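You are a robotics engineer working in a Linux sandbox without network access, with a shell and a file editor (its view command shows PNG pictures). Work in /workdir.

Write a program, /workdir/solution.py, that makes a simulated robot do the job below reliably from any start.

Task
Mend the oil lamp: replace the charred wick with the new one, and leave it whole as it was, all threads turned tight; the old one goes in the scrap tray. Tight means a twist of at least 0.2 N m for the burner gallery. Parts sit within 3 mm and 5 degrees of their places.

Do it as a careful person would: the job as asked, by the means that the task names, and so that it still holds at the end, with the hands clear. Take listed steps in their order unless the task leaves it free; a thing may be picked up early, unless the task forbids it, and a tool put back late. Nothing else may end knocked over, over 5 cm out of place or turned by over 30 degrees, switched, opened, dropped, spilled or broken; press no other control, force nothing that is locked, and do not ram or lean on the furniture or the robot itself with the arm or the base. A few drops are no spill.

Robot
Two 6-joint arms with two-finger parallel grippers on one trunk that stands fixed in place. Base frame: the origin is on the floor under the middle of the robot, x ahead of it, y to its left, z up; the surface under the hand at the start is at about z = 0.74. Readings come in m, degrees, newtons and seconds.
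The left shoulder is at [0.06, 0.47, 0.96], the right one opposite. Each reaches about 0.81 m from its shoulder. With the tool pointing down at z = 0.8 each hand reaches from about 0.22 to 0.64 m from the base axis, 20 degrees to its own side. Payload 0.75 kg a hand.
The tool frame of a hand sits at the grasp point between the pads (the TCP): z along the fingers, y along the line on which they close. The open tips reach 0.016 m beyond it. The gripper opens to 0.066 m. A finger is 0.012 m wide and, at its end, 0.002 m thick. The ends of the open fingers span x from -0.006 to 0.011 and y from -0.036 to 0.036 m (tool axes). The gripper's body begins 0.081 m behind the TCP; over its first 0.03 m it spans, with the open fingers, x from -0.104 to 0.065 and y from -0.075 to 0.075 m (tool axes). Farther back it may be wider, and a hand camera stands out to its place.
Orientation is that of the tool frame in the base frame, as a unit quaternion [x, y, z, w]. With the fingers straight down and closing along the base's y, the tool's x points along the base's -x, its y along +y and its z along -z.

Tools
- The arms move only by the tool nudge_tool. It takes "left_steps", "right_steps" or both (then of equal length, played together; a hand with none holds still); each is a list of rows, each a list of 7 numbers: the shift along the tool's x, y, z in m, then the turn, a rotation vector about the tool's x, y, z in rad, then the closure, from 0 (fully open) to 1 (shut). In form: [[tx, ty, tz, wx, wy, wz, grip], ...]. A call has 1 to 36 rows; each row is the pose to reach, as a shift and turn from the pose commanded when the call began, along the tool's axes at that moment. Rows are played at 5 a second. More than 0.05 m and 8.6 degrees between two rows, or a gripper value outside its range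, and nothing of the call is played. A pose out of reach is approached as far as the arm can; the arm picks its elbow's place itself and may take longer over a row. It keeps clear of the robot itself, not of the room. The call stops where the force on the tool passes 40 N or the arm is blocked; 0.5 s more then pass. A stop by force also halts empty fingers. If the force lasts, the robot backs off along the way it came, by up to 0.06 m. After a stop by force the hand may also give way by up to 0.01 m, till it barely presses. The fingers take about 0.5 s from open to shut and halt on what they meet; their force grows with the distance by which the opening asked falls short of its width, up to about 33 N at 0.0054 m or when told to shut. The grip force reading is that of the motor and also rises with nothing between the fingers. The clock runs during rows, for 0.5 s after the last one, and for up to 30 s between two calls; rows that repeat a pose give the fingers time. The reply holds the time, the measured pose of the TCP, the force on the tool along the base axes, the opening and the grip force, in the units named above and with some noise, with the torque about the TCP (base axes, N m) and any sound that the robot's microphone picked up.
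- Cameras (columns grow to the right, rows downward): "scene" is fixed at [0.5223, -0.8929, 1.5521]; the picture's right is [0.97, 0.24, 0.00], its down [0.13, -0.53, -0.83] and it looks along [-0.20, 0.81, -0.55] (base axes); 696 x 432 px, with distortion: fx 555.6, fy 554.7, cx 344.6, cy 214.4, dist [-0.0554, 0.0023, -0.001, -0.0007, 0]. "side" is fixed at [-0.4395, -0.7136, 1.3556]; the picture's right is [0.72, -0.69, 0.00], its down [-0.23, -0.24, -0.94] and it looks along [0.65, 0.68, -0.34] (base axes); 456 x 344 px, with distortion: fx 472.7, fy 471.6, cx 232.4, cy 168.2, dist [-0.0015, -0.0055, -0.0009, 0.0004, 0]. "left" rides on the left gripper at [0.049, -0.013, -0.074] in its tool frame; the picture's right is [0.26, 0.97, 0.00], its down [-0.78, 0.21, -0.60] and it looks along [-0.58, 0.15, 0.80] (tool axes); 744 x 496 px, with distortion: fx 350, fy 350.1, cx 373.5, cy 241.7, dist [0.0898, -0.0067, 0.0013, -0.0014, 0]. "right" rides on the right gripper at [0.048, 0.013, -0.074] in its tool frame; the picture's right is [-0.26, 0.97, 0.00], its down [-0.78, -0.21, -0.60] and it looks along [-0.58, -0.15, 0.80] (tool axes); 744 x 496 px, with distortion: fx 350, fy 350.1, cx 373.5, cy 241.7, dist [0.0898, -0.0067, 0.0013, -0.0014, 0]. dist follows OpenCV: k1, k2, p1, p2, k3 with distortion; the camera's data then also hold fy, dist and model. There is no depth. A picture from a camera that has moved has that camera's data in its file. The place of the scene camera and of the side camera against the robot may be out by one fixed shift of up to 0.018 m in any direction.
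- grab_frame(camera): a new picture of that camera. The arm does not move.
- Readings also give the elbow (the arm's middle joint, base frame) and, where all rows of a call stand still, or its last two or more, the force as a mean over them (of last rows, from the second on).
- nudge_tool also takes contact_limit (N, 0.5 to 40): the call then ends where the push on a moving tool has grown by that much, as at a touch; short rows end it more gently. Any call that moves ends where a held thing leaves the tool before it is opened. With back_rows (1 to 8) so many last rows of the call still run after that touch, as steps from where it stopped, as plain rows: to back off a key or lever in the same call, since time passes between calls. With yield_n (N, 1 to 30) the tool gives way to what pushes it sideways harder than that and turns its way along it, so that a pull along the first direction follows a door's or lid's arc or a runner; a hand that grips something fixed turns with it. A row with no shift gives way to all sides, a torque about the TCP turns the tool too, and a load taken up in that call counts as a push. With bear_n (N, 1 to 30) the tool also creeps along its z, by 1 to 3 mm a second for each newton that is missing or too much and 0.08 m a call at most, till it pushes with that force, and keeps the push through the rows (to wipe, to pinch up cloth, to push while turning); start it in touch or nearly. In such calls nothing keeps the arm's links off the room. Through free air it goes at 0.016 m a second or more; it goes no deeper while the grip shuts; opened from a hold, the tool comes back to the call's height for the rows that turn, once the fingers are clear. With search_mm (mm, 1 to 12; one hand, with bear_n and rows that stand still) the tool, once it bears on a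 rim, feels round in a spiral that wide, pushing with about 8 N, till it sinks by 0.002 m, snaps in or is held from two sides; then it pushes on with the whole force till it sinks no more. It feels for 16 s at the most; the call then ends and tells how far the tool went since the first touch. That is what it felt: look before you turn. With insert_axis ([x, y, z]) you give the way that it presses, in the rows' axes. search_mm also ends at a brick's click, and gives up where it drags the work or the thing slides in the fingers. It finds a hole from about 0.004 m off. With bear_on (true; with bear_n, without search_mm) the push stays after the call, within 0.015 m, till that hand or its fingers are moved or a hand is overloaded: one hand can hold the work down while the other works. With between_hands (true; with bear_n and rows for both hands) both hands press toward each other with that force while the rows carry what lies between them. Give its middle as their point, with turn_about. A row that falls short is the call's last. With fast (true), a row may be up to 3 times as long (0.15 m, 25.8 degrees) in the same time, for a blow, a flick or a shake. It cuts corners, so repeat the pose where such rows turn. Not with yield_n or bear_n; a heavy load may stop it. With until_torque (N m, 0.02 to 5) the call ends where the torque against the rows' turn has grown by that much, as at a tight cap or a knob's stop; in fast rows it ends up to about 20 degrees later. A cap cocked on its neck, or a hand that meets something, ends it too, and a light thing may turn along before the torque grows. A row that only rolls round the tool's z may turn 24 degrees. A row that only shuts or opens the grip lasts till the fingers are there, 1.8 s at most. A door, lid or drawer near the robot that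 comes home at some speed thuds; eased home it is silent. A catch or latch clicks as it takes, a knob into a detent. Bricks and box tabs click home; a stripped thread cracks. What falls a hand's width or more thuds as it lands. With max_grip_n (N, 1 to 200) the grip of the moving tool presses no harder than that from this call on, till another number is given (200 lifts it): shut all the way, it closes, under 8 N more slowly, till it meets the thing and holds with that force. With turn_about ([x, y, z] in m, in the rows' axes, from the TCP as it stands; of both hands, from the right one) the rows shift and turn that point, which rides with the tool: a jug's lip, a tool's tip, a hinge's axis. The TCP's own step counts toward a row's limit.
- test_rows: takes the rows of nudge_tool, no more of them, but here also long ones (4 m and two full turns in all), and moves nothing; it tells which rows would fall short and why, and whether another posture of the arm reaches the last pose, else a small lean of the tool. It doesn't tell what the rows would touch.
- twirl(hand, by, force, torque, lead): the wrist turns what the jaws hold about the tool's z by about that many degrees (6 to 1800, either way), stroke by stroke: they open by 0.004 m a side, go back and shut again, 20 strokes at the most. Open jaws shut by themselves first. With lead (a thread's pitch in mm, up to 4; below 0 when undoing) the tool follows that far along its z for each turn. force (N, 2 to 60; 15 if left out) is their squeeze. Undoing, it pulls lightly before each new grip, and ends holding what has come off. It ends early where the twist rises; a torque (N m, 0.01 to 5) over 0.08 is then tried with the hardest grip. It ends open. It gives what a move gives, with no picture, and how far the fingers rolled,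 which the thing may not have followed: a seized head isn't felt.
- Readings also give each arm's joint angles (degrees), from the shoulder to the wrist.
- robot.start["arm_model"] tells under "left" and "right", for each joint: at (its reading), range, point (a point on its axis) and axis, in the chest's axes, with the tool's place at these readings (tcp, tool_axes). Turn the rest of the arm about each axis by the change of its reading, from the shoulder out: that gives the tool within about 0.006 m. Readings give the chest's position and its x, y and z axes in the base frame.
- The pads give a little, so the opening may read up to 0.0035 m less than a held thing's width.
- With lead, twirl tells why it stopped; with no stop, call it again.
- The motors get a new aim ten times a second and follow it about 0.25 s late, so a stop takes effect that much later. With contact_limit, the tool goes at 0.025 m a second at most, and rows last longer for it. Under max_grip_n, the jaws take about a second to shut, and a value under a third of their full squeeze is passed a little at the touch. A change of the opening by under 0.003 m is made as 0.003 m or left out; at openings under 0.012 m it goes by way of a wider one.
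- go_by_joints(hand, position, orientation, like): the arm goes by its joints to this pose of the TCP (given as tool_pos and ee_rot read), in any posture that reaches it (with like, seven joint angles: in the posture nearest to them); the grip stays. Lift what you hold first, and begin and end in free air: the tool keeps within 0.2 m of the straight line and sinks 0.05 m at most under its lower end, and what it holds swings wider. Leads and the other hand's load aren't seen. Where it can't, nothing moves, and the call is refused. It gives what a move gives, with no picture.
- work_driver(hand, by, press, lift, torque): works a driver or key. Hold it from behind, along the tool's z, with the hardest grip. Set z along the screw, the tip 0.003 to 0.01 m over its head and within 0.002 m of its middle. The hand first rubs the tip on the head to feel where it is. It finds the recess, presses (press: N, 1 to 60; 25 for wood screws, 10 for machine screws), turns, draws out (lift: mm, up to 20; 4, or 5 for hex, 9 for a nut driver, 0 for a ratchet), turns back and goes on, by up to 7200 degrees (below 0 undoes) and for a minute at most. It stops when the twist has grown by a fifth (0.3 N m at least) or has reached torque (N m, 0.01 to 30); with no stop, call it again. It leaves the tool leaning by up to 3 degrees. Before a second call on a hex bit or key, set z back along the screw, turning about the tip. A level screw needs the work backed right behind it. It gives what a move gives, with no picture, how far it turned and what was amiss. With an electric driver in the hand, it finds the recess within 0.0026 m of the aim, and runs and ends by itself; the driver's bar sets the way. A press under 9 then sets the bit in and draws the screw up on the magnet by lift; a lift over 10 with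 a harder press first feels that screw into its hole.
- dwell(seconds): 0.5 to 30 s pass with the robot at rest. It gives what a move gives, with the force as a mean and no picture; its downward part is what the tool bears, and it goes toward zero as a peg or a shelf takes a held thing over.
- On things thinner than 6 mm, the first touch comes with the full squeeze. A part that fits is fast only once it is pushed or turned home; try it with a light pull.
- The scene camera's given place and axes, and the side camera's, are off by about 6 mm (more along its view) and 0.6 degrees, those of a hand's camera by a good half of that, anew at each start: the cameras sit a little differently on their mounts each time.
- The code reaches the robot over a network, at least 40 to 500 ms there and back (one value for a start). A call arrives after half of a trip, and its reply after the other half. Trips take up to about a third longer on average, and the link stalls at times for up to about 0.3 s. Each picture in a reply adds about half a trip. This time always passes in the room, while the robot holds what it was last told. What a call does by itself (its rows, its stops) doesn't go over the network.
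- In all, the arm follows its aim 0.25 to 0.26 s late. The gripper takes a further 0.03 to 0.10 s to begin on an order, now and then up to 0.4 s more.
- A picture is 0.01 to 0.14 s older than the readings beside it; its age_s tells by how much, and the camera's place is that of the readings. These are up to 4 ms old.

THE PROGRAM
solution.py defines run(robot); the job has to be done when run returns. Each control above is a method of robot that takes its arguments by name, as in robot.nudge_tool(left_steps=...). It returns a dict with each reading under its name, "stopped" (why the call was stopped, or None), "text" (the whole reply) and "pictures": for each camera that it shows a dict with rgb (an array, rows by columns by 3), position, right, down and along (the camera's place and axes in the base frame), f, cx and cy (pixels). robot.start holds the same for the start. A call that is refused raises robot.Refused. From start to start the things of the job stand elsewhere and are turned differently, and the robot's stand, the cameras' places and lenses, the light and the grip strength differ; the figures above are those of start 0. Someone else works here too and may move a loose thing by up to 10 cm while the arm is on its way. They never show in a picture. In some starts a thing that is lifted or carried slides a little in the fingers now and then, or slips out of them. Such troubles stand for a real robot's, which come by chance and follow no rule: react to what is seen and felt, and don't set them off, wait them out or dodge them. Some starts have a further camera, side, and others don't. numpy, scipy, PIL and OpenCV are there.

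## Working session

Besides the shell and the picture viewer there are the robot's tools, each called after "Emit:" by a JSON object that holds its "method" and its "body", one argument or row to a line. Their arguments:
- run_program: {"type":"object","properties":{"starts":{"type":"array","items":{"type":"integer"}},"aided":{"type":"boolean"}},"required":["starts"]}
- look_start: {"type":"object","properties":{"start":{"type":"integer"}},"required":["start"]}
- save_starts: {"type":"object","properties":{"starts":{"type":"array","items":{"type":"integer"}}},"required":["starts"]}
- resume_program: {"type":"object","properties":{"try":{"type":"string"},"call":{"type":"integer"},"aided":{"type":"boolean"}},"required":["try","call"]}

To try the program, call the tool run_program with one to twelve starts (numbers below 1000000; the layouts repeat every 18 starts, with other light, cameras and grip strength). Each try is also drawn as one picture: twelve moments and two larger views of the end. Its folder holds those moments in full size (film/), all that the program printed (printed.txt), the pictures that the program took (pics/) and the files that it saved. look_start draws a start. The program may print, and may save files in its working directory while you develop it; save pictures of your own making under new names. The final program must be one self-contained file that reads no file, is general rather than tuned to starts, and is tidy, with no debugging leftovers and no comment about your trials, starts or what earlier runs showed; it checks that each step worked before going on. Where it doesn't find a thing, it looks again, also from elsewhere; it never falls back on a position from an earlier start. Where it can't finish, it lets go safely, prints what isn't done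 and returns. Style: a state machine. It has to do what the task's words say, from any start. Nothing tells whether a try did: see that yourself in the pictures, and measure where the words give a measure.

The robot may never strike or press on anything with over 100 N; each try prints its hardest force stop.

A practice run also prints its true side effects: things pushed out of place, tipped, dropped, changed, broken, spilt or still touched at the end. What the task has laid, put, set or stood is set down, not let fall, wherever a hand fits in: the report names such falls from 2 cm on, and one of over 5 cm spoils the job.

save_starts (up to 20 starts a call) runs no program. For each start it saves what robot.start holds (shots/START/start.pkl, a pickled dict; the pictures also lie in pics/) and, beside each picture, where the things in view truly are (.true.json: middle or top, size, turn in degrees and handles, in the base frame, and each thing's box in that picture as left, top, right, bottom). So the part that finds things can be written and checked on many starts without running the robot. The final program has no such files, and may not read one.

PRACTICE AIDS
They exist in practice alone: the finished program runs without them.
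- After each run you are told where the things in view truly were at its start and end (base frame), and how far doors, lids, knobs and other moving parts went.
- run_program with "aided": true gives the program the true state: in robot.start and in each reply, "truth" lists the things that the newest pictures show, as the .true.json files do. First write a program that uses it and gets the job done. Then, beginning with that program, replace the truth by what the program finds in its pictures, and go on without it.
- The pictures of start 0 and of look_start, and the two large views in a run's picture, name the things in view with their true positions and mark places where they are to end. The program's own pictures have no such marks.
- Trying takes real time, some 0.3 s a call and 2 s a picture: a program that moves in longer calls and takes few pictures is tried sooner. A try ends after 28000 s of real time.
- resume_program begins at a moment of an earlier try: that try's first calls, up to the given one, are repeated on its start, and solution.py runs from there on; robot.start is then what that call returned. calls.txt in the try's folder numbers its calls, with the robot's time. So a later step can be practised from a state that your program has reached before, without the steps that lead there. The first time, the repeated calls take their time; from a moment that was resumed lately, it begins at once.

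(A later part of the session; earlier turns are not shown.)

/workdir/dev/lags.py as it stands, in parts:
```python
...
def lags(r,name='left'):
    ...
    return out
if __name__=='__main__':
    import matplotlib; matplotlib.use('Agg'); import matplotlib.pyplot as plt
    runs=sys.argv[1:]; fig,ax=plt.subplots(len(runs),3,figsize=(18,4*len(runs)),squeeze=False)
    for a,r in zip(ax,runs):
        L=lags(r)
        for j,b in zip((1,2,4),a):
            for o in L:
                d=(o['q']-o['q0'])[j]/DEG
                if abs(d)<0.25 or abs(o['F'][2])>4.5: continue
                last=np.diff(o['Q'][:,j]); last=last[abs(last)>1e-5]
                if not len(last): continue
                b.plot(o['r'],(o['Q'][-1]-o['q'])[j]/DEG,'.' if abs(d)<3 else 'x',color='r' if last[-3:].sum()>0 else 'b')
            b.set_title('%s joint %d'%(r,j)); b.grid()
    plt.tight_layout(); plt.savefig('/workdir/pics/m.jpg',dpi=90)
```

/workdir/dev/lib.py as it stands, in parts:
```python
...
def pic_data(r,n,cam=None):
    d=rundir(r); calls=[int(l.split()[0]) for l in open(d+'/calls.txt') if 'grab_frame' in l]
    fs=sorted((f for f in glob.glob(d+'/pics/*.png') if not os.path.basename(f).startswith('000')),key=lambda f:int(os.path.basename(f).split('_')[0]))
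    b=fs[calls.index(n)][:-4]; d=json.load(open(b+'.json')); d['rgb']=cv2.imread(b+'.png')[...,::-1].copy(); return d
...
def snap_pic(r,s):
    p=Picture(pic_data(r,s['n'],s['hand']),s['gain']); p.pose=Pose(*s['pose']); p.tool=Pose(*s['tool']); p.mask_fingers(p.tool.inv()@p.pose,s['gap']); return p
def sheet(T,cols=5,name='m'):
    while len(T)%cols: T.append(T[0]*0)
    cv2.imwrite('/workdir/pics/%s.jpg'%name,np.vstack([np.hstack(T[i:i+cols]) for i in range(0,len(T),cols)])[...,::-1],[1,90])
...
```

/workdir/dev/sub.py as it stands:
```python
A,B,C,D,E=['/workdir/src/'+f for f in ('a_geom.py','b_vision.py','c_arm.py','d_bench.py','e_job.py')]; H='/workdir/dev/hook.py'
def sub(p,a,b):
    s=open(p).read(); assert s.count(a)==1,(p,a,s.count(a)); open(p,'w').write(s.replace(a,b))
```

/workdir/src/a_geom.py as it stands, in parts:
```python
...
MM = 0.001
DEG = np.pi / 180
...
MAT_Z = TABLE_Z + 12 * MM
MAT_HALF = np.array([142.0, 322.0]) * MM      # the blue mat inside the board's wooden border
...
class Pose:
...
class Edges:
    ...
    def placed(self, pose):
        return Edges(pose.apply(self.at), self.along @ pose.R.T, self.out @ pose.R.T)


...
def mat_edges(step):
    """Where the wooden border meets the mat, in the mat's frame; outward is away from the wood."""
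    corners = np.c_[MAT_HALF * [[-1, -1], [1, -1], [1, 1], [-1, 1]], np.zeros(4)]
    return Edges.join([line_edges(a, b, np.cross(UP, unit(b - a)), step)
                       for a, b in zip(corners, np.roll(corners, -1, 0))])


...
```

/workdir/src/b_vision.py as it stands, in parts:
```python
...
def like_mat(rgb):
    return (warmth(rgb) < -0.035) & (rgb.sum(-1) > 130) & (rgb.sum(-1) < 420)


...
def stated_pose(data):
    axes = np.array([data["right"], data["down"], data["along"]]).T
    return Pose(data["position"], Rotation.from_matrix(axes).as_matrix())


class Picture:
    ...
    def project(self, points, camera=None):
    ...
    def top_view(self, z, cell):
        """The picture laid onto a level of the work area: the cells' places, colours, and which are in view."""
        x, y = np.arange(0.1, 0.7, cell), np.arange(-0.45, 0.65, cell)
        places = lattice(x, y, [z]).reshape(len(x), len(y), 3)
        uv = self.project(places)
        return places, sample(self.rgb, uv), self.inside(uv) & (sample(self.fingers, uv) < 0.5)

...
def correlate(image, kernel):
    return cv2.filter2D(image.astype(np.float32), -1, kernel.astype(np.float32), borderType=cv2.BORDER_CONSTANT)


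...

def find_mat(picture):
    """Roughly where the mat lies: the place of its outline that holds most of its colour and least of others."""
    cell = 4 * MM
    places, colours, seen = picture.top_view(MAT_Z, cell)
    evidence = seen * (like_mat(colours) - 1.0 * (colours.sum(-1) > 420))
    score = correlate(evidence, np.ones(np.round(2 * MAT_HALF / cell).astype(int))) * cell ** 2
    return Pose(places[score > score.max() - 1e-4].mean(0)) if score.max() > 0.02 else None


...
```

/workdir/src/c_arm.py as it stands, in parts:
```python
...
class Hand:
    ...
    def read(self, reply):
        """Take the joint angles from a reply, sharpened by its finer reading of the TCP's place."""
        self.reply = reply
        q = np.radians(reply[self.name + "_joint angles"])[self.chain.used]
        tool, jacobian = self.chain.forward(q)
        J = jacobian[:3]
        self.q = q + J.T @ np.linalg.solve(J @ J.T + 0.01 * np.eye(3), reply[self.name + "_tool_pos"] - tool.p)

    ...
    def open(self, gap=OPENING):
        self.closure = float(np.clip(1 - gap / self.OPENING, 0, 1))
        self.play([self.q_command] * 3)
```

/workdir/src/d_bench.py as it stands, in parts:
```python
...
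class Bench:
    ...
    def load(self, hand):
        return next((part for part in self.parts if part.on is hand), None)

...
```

View /workdir/pics/m.jpg

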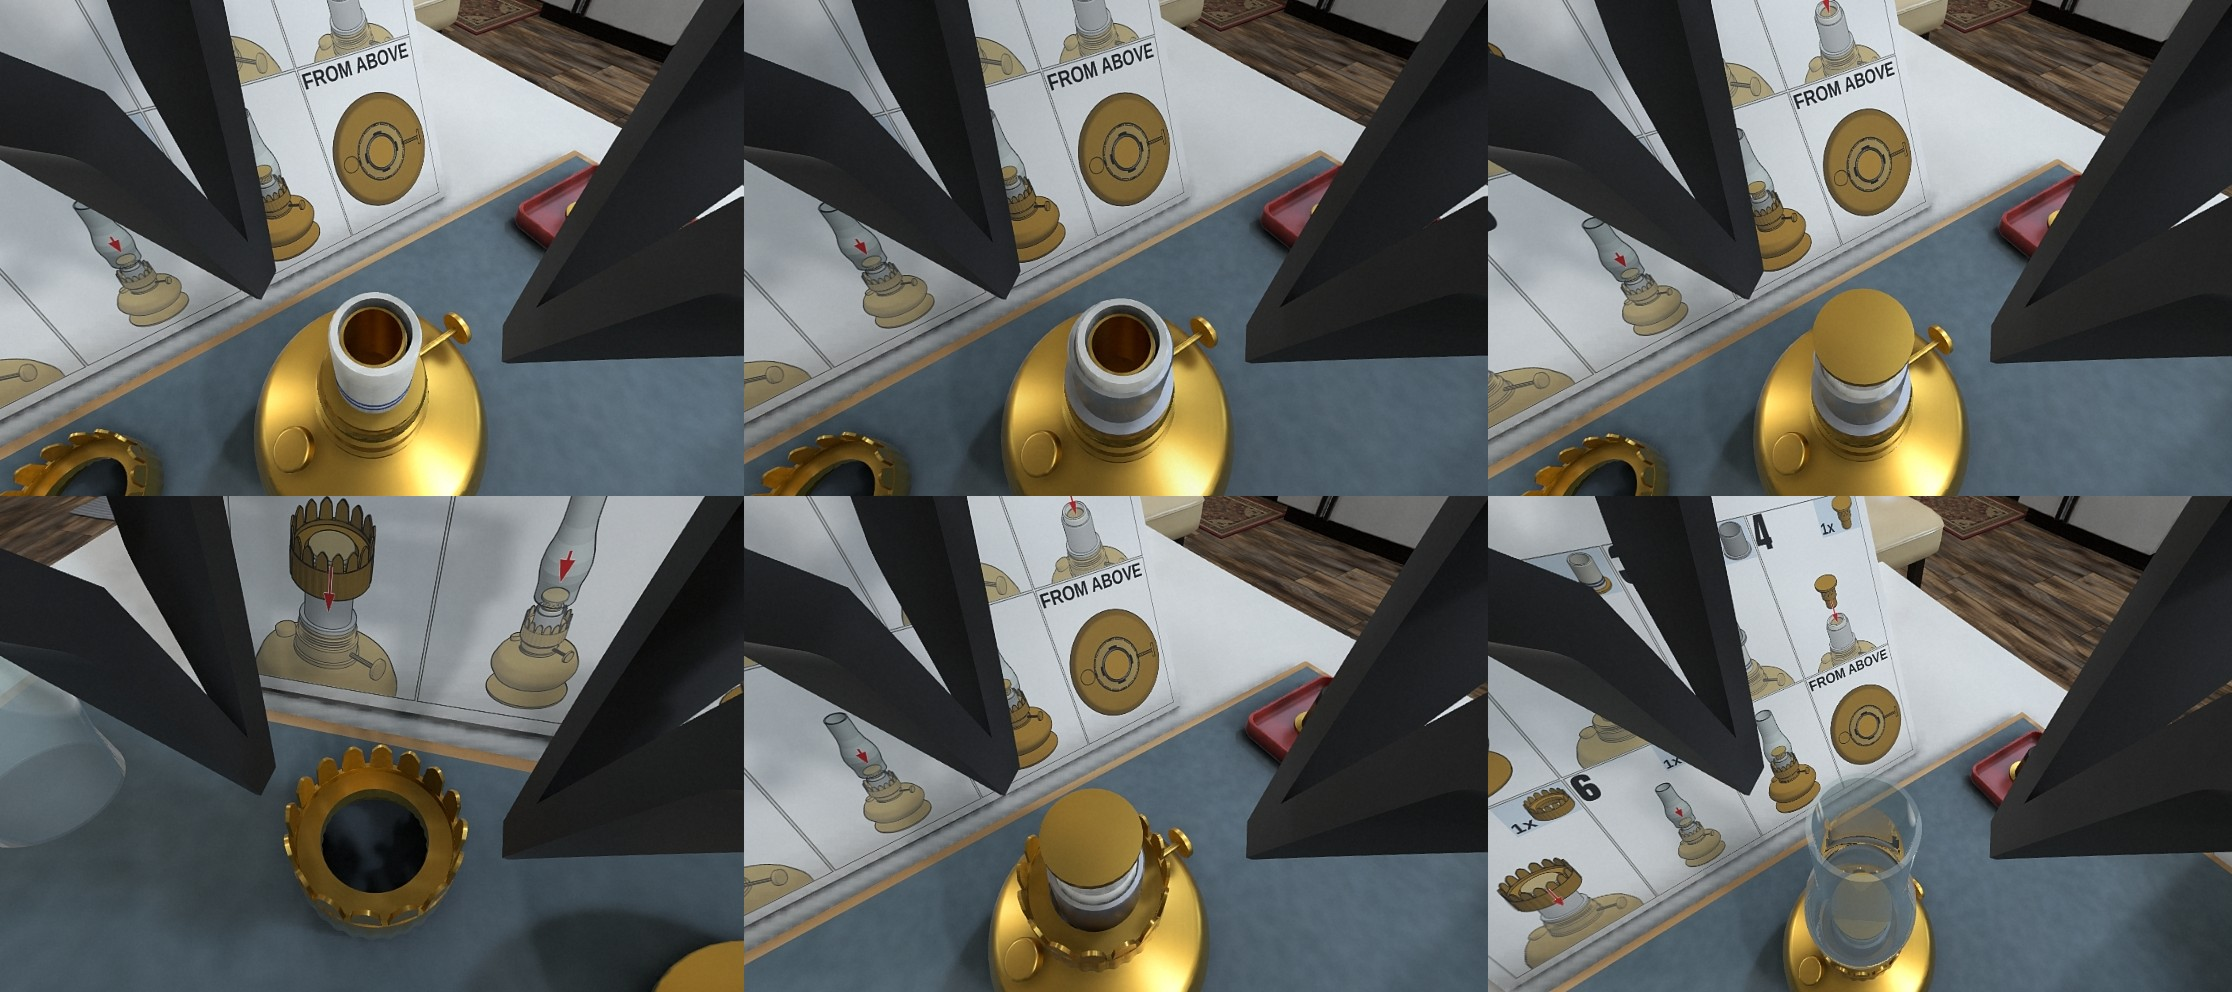

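```bash
cd /workdir && cat >> dev/lib.py <<'EOF'
def plot(series,title='',w=560,h=340,xl=None,yl=None):
    """series: list of (x,y,rgb)"""
    im=np.full((h,w,3),255,np.uint8); X=np.concatenate([np.ravel(s[0]) for s in series]); Y=np.concatenate([np.ravel(s[1]) for s in series])
    xl=xl or (X.min(),X.max()+1e-9); yl=yl or (Y.min(),Y.max()+1e-9)
    fx=lambda x:int(40+(x-xl[0])/(xl[1]-xl[0])*(w-50)); fy=lambda y:int(h-20-(y-yl[0])/(yl[1]-yl[0])*(h-40))
    def ticks(a,b):
        s=10**np.floor(np.log10((b-a)/4)); s*=next(m for m in (1,2,5,10) if (b-a)/s/m<=8); return np.arange(np.ceil(a/s),np.floor(b/s)+1)*s
    for t in ticks(*xl): cv2.line(im,(fx(t),20),(fx(t),h-20),(220,)*3); cv2.putText(im,'%g'%round(t,4),(fx(t)-12,h-5),0,0.4,(0,0,0))
    for t in ticks(*yl): cv2.line(im,(40,fy(t)),(w-10,fy(t)),(220,)*3); cv2.putText(im,'%g'%round(t,4),(2,fy(t)+4),0,0.4,(0,0,0))
    for x,y,c in series:
        for a,b in zip(np.ravel(x),np.ravel(y)): cv2.circle(im,(fx(a),fy(b)),2,c,-1)
    cv2.putText(im,title,(44,14),0,0.5,(0,0,0)); return im
EOF
python3 - <<'EOF'
s=open('/workdir/dev/lags.py').read(); s=s[:s.index("if __name__")]
s+='''if __name__=='__main__':
    T=[]
    for r in sys.argv[1:]:
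        L=lags(r)
        for j in (1,2,4):
            P=[]
            for o in L:
                d=(o['q']-o['q0'])[j]/DEG
                last=np.diff(o['Q'][:,j]); last=last[abs(last)>1e-5]
                if abs(d)<0.25 or abs(o['F'][2])>4.5 or not len(last): continue
                up=last[-3:].sum()>0; P.append((o['r'],(o['Q'][-1]-o['q'])[j]/DEG,((255,0,0) if up else (0,0,255)) if abs(d)<3 else ((255,170,0) if up else (0,190,190))))
            T.append(plot(P,'%s joint %d'%(r,j),xl=(0.2,0.7)))
    sheet(T,3)
'''
open('/workdir/dev/lags.py','w').write(s)
EOF
python3 dev/lags.py 014 015_start1 015_start3
```

```text
(no output)
```

View /workdir/pics/m.jpg

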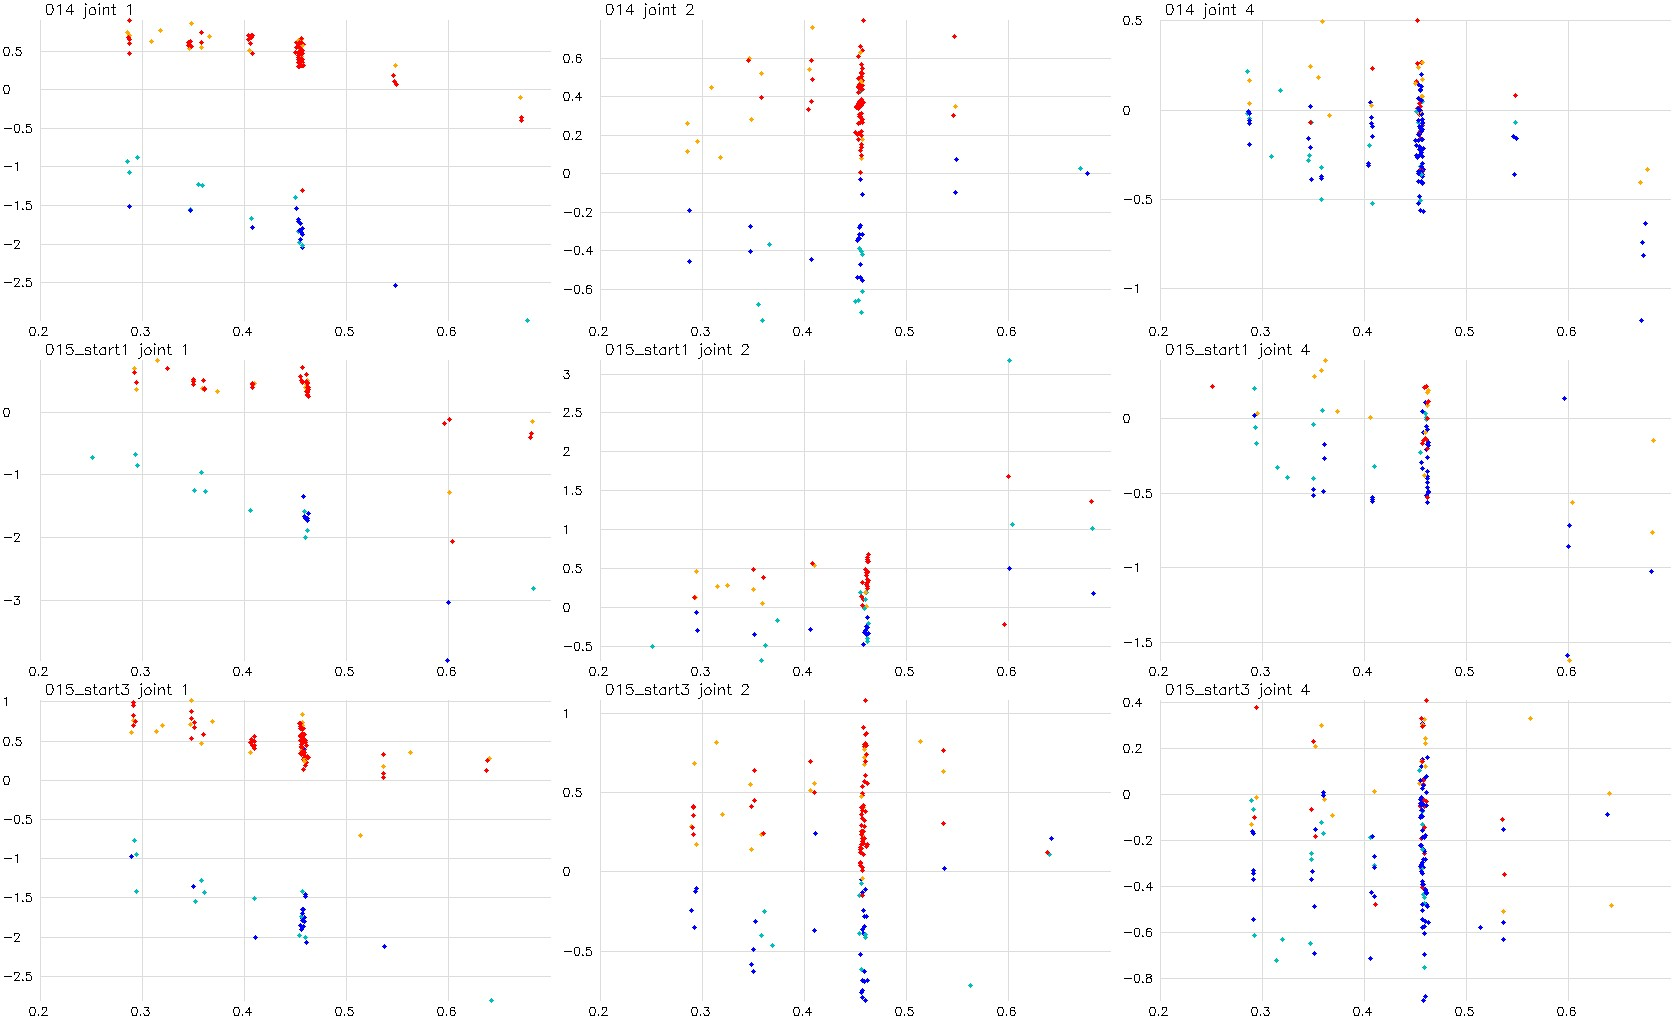

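```bash
cd /workdir && cat > /tmp/t.py <<'EOF'
__name__='x'
exec(open('/workdir/dev/lags.py').read())
for r in ('014','015_start1','015_start3'):
    for o in lags(r):
        if o['r']>0.52: print(r,o['n'],'%.3f'%o['r'],o['q'][[1,2,4]]/DEG,'lag',(o['Q'][-1]-o['q'])[[1,2,4]]/DEG,'moved',(o['q']-o['q0'])[[1,2,4]]/DEG)
T=[]
for r in ('015_start2','015_start5'):
  S,log,st=load(r)
  for s in S[:1]+S[3:5]:
    p=snap_pic(r,s); im=np.clip(p.rgb,0,255).astype(np.uint8); m=Pose(*s['things']['mat'][:2])
    for u,v in p.project(mat_edges(0.01).placed(m).at): cv2.circle(im,(int(u),int(v)),2,(255,0,255),-1)
    im2=im.copy(); im2[like_mat(p.rgb)]=(0,255,0); im=cv2.addWeighted(im,0.75,im2,0.25,0)
    T.append(cv2.resize(np.ascontiguousarray(im[::-1,::-1]),None,fx=0.8,fy=0.8))
sheet(T,3)
EOF
python3 /tmp/t.py
```

```text
014 162 0.671 [ 61.80  40.38  52.88] lag [-0.11  0.03 -0.40] moved [ 54.89 -71.22  18.78]
014 164 0.672 [ 63.48  40.27  51.08] lag [-0.36  0.83 -1.18] moved [ 1.68 -0.11 -1.80]
014 165 0.673 [ 63.60  40.25  50.65] lag [-0.21  0.75 -0.75] moved [ 0.12 -0.02 -0.43]
014 166 0.672 [ 63.96  40.25  50.57] lag [-0.40  0.89 -1.05] moved [ 0.36  0.00 -0.08]
014 167 0.674 [ 63.99  40.26  49.97] lag [-1.71  1.01 -0.82] moved [ 0.03  0.01 -0.60]
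014 168 0.676 [ 64.02  40.43  49.42] lag [-0.12  0.98 -0.64] moved [ 0.03  0.17 -0.55]
014 169 0.676 [ 64.06  40.21  49.48] lag [-1.76  0.27 -0.54] moved [ 0.04 -0.22  0.06]
014 170 0.677 [ 64.03  40.28  49.27] lag [-1.73  0.20 -0.32] moved [-0.03  0.07 -0.21]
014 171 0.678 [ 60.80  38.66  53.56] lag [-2.98 -0.00 -0.33] moved [-3.23 -1.62  4.29]
014 172 0.679 [ 60.74  38.58  53.56] lag [-2.93  0.08 -0.33] moved [-0.06 -0.08  0.00]
014 174 0.549 [ 48.83  59.20  72.49] lag [ 0.31  0.35 -0.07] moved [-11.91  20.62  18.93]
014 176 0.548 [ 48.89  59.25  72.46] lag [ 0.25  0.30 -0.04] moved [ 0.06  0.05 -0.03]
014 177 0.548 [ 48.91  59.19  72.49] lag [-0.98  0.17 -0.24] moved [ 0.02 -0.06  0.03]
014 178 0.548 [ 48.84  59.31  72.49] lag [-2.43  0.69 -0.23] moved [-0.07  0.12  0.00]
014 179 0.547 [ 49.88  59.96  71.08] lag [ 0.19  0.30 -0.15] moved [ 1.04  0.66 -1.41]
014 180 0.549 [ 51.08  59.62  69.93] lag [ 0.07  0.07 -0.16] moved [ 1.20 -0.34 -1.15]
014 181 0.548 [ 52.18  59.92  69.02] lag [ 0.11  0.71 -0.36] moved [ 1.10  0.30 -0.90]
014 182 0.548 [ 52.20  60.11  68.71] lag [ 0.09  0.52 -0.05] moved [ 0.01  0.19 -0.31]
014 183 0.548 [ 51.03  59.62  70.30] lag [-2.53 -0.10  0.08] moved [-1.17 -0.49  1.59]
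015_start1 164 0.683 [ 60.23  41.12  49.21] lag [-0.14  1.01 -0.77] moved [ 53.86 -70.48  17.90]
015_start1 166 0.682 [ 61.88  42.17  46.68] lag [-0.33  1.36 -1.03] moved [ 1.65  1.05 -2.53]
015_start1 167 0.681 [ 62.20  42.30  46.60] lag [-0.40  1.15 -1.12] moved [ 0.32  0.13 -0.08]
015_start1 168 0.682 [ 62.31  42.39  45.99] lag [-0.33  1.19 -0.81] moved [ 0.11  0.09 -0.61]
015_start1 169 0.682 [ 62.29  42.46  45.77] lag [-0.14  1.24 -0.90] moved [-0.01  0.07 -0.22]
015_start1 170 0.683 [ 62.23  42.57  45.65] lag [-1.66  0.50 -0.47] moved [-0.06  0.10 -0.11]
015_start1 171 0.682 [ 62.20  42.67  45.57] lag [-1.63  0.39 -0.39] moved [-0.04  0.11 -0.08]
015_start1 172 0.684 [ 58.78  41.36  49.57] lag [-2.81  0.18 -0.15] moved [-3.42 -1.31  4.00]
015_start1 173 0.685 [ 58.41  41.31  49.51] lag [-2.45  0.23 -0.08] moved [-0.36 -0.05 -0.06]
015_start1 175 0.601 [ 62.48  32.48  82.49] lag [-1.28  3.18 -1.62] moved [ 4.06 -8.83 32.99]
015_start1 177 0.599 [ 62.90  33.22  82.03] lag [-1.70  2.44 -1.15] moved [ 0.42  0.74 -0.46]
015_start1 178 0.599 [ 62.62  33.11  82.30] lag [-3.95  2.69 -1.59] moved [-0.28 -0.12  0.27]
015_start1 179 0.600 [ 61.18  34.48  81.38] lag [-3.03  1.68 -0.86] moved [-1.44  1.37 -0.91]
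015_start1 180 0.597 [ 61.45  37.39  78.72] lag [-0.19 -0.22  0.13] moved [ 0.27  2.92 -2.66]
015_start1 181 0.602 [ 62.20  36.19  78.19] lag [-0.13  0.50 -0.72] moved [ 0.75 -1.20 -0.53]
015_start1 183 0.603 [ 62.60  35.48  78.47] lag [-0.52  1.21 -1.00] moved [ 0.40 -0.71  0.28]
015_start1 184 0.604 [ 60.52  27.59  87.94] lag [-2.06  1.07 -0.57] moved [-2.07 -7.88  9.47]
015_start3 15 0.563 [  50.26   26.57  102.49] lag [ 0.35 -0.71  0.33] moved [ 18.45 -31.94  14.39]
015_start3 174 0.640 [ 54.31  51.44  52.94] lag [ 0.28  0.11  0.01] moved [ 44.00 -52.80   8.21]
015_start3 176 0.639 [ 56.05  52.20  50.72] lag [ 0.25  0.12 -0.09] moved [ 1.75  0.76 -2.22]
015_start3 177 0.639 [ 56.21  52.30  50.50] lag [ 0.30  0.07 -0.13] moved [ 0.16  0.10 -0.22]
015_start3 178 0.638 [ 56.60  52.11  50.61] lag [ 0.13  0.05 -0.49] moved [ 0.39 -0.19  0.11]
015_start3 179 0.640 [ 56.71  52.02  50.22] lag [ 0.25  0.42 -0.34] moved [ 0.10 -0.09 -0.40]
015_start3 180 0.640 [ 56.69  52.08  49.89] lag [ 0.49  0.38 -0.26] moved [-0.01  0.06 -0.33]
015_start3 181 0.641 [ 56.66  52.03  49.94] lag [-1.37 -0.17  0.00] moved [-0.03 -0.05  0.05]
015_start3 182 0.641 [ 56.65  52.04  49.86] lag [-1.36 -0.18  0.09] moved [-0.01  0.01 -0.08]
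015_start3 183 0.642 [ 53.31  50.01  54.90] lag [-2.80  0.21 -0.48] moved [-3.34 -2.03  5.05]
015_start3 184 0.642 [ 53.21  49.70  55.40] lag [-2.70  0.51 -0.97] moved [-0.10 -0.30  0.49]
015_start3 186 0.537 [ 45.44  65.38  68.91] lag [ 0.18  0.63 -0.51] moved [-7.77 15.68 13.51]
015_start3 188 0.536 [ 45.47  65.49  68.91] lag [ 0.15  0.52 -0.51] moved [ 0.02  0.11 -0.00]
015_start3 189 0.536 [ 45.25  65.38  69.31] lag [-2.29 -0.21 -0.11] moved [-0.22 -0.11  0.40]
015_start3 190 0.537 [ 45.24  65.34  69.32] lag [-0.96  0.22 -0.30] moved [-0.01 -0.04  0.01]
015_start3 191 0.537 [ 45.21  65.33  69.32] lag [-0.95  0.19 -0.29] moved [-0.03 -0.01  0.00]
015_start3 192 0.537 [ 46.39  65.75  67.74] lag [ 0.08  0.76 -0.63] moved [ 1.18  0.42 -1.58]
015_start3 193 0.537 [ 47.14  66.77  65.56] lag [ 0.33  0.31 -0.15] moved [ 0.75  1.02 -2.19]
015_start3 194 0.536 [ 48.49  66.90  64.31] lag [ 0.03  0.63 -0.55] moved [ 1.35  0.13 -1.25]
015_start3 195 0.537 [ 48.50  66.94  64.13] lag [ 0.02  0.59 -0.38] moved [ 0.01  0.04 -0.17]
015_start3 196 0.538 [ 46.89  66.43  66.13] lag [-2.11  0.02 -0.35] moved [-1.61 -0.51  2.00]
```

View /workdir/pics/m.jpg

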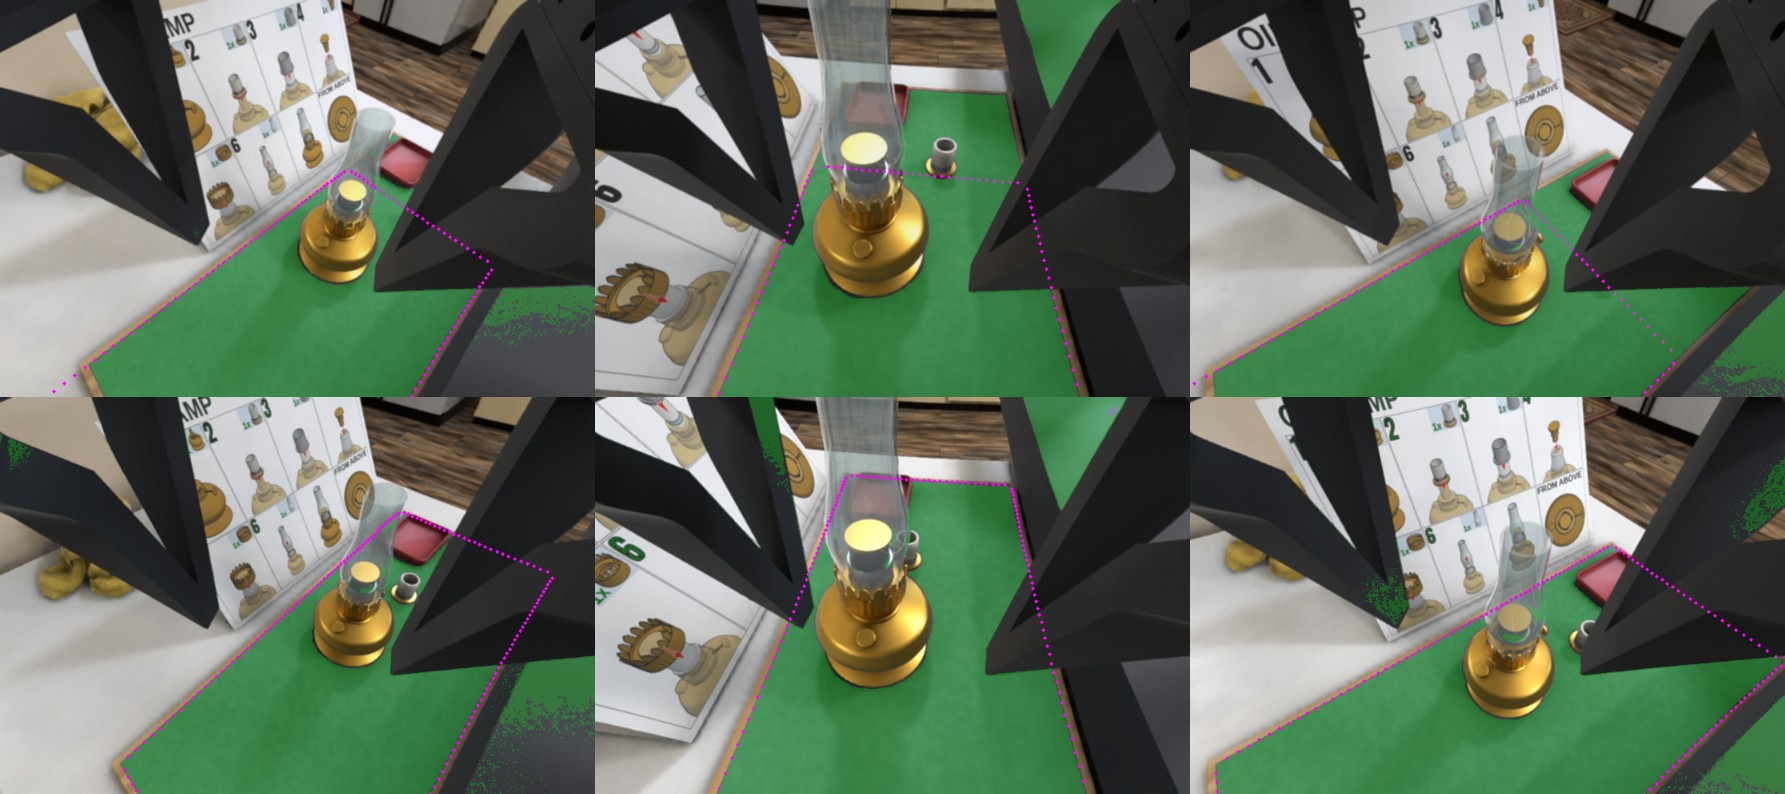

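```bash
cd /workdir && python3 - <<'EOF'
exec(open('dev/sub.py').read())
sub(B,'''def find_mat(picture):
    """Roughly where the mat lies: the place of its outline that holds most of its colour and least of others."""
    cell = 4 * MM
    places, colours, seen = picture.top_view(MAT_Z, cell)
    evidence = seen * (like_mat(colours) - 1.0 * (colours.sum(-1) > 420))
    score = correlate(evidence, np.ones(np.round(2 * MAT_HALF / cell).astype(int))) * cell ** 2
''','''def find_mat(pictures):
    """Roughly where the mat lies: the place of its outline that holds most of its colour and least of the table's."""
    cell, blue, white = 4 * MM, False, False
    for picture in pictures:
        places, colours, seen = picture.top_view(MAT_Z, cell)
        blue, white = blue | seen & like_mat(colours), white | seen & (colours.min(-1) > 150)
    score = correlate(blue - 0.5 * white, np.ones(np.round(2 * MAT_HALF / cell).astype(int))) * cell ** 2
''')
EOF
cat > /tmp/t.py <<'EOF'
exec(open('/workdir/dev/lib.py').read())
for r in ['014']+['015_start%d'%i for i in range(1,7)]:
    S,log,st=load(r); B=[t for t in st['truth'] if t['name']=='parts board'][0]['centre']
    P=[snap_pic(r,s) for s in S[:5]]
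    d=pic_data(r,S[0]['n']); raw=snap_pic(r,S[0]); raw.pose=stated_pose(d)
    print(r,*[(find_mat(ps).p[:2]-B[:2])*1e3 for ps in [[raw]]+[P[:k] for k in range(1,6)]])
EOF
python3 /tmp/t.py
```

```text
014 [-14.67   2.33] [ 0.00  9.00] [ 4.00  3.00] [ 4.00  3.00] [ 4.00  3.00] [ 4.00  3.00]
015_start1 [  0.00 -15.00] [-8.00  5.00] [-8.00  1.00] [-8.00  3.00] [-8.00  3.00] [-8.00  3.00]
015_start2 [   8.00  111.40] [ 1.33  1.67] [ 2.00 -3.00] [ 2.00 -3.00] [ 0.00 -3.00] [ 0.00 -3.00]
015_start3 [  8.00 -19.00] [ 4.00  7.00] [ 4.00  5.00] [ 4.00  5.00] [ 4.00  5.00] [ 4.00  5.00]
015_start4 [-14.67  18.33] [ 0.00 -3.00] [ 4.00 -3.00] [ 4.00 -3.00] [ 4.00 -3.00] [ 4.00 -3.00]
015_start5 [-4.00  5.00] [  4.00  13.00] [ 4.00  5.00] [ 4.00  5.00] [ 4.00  5.00] [ 4.00  5.00]
015_start6 [ -6.00 -27.00] [-6.00  1.00] [-6.00  1.00] [-6.00  1.00] [-6.00  3.00] [-6.00  3.00]
```

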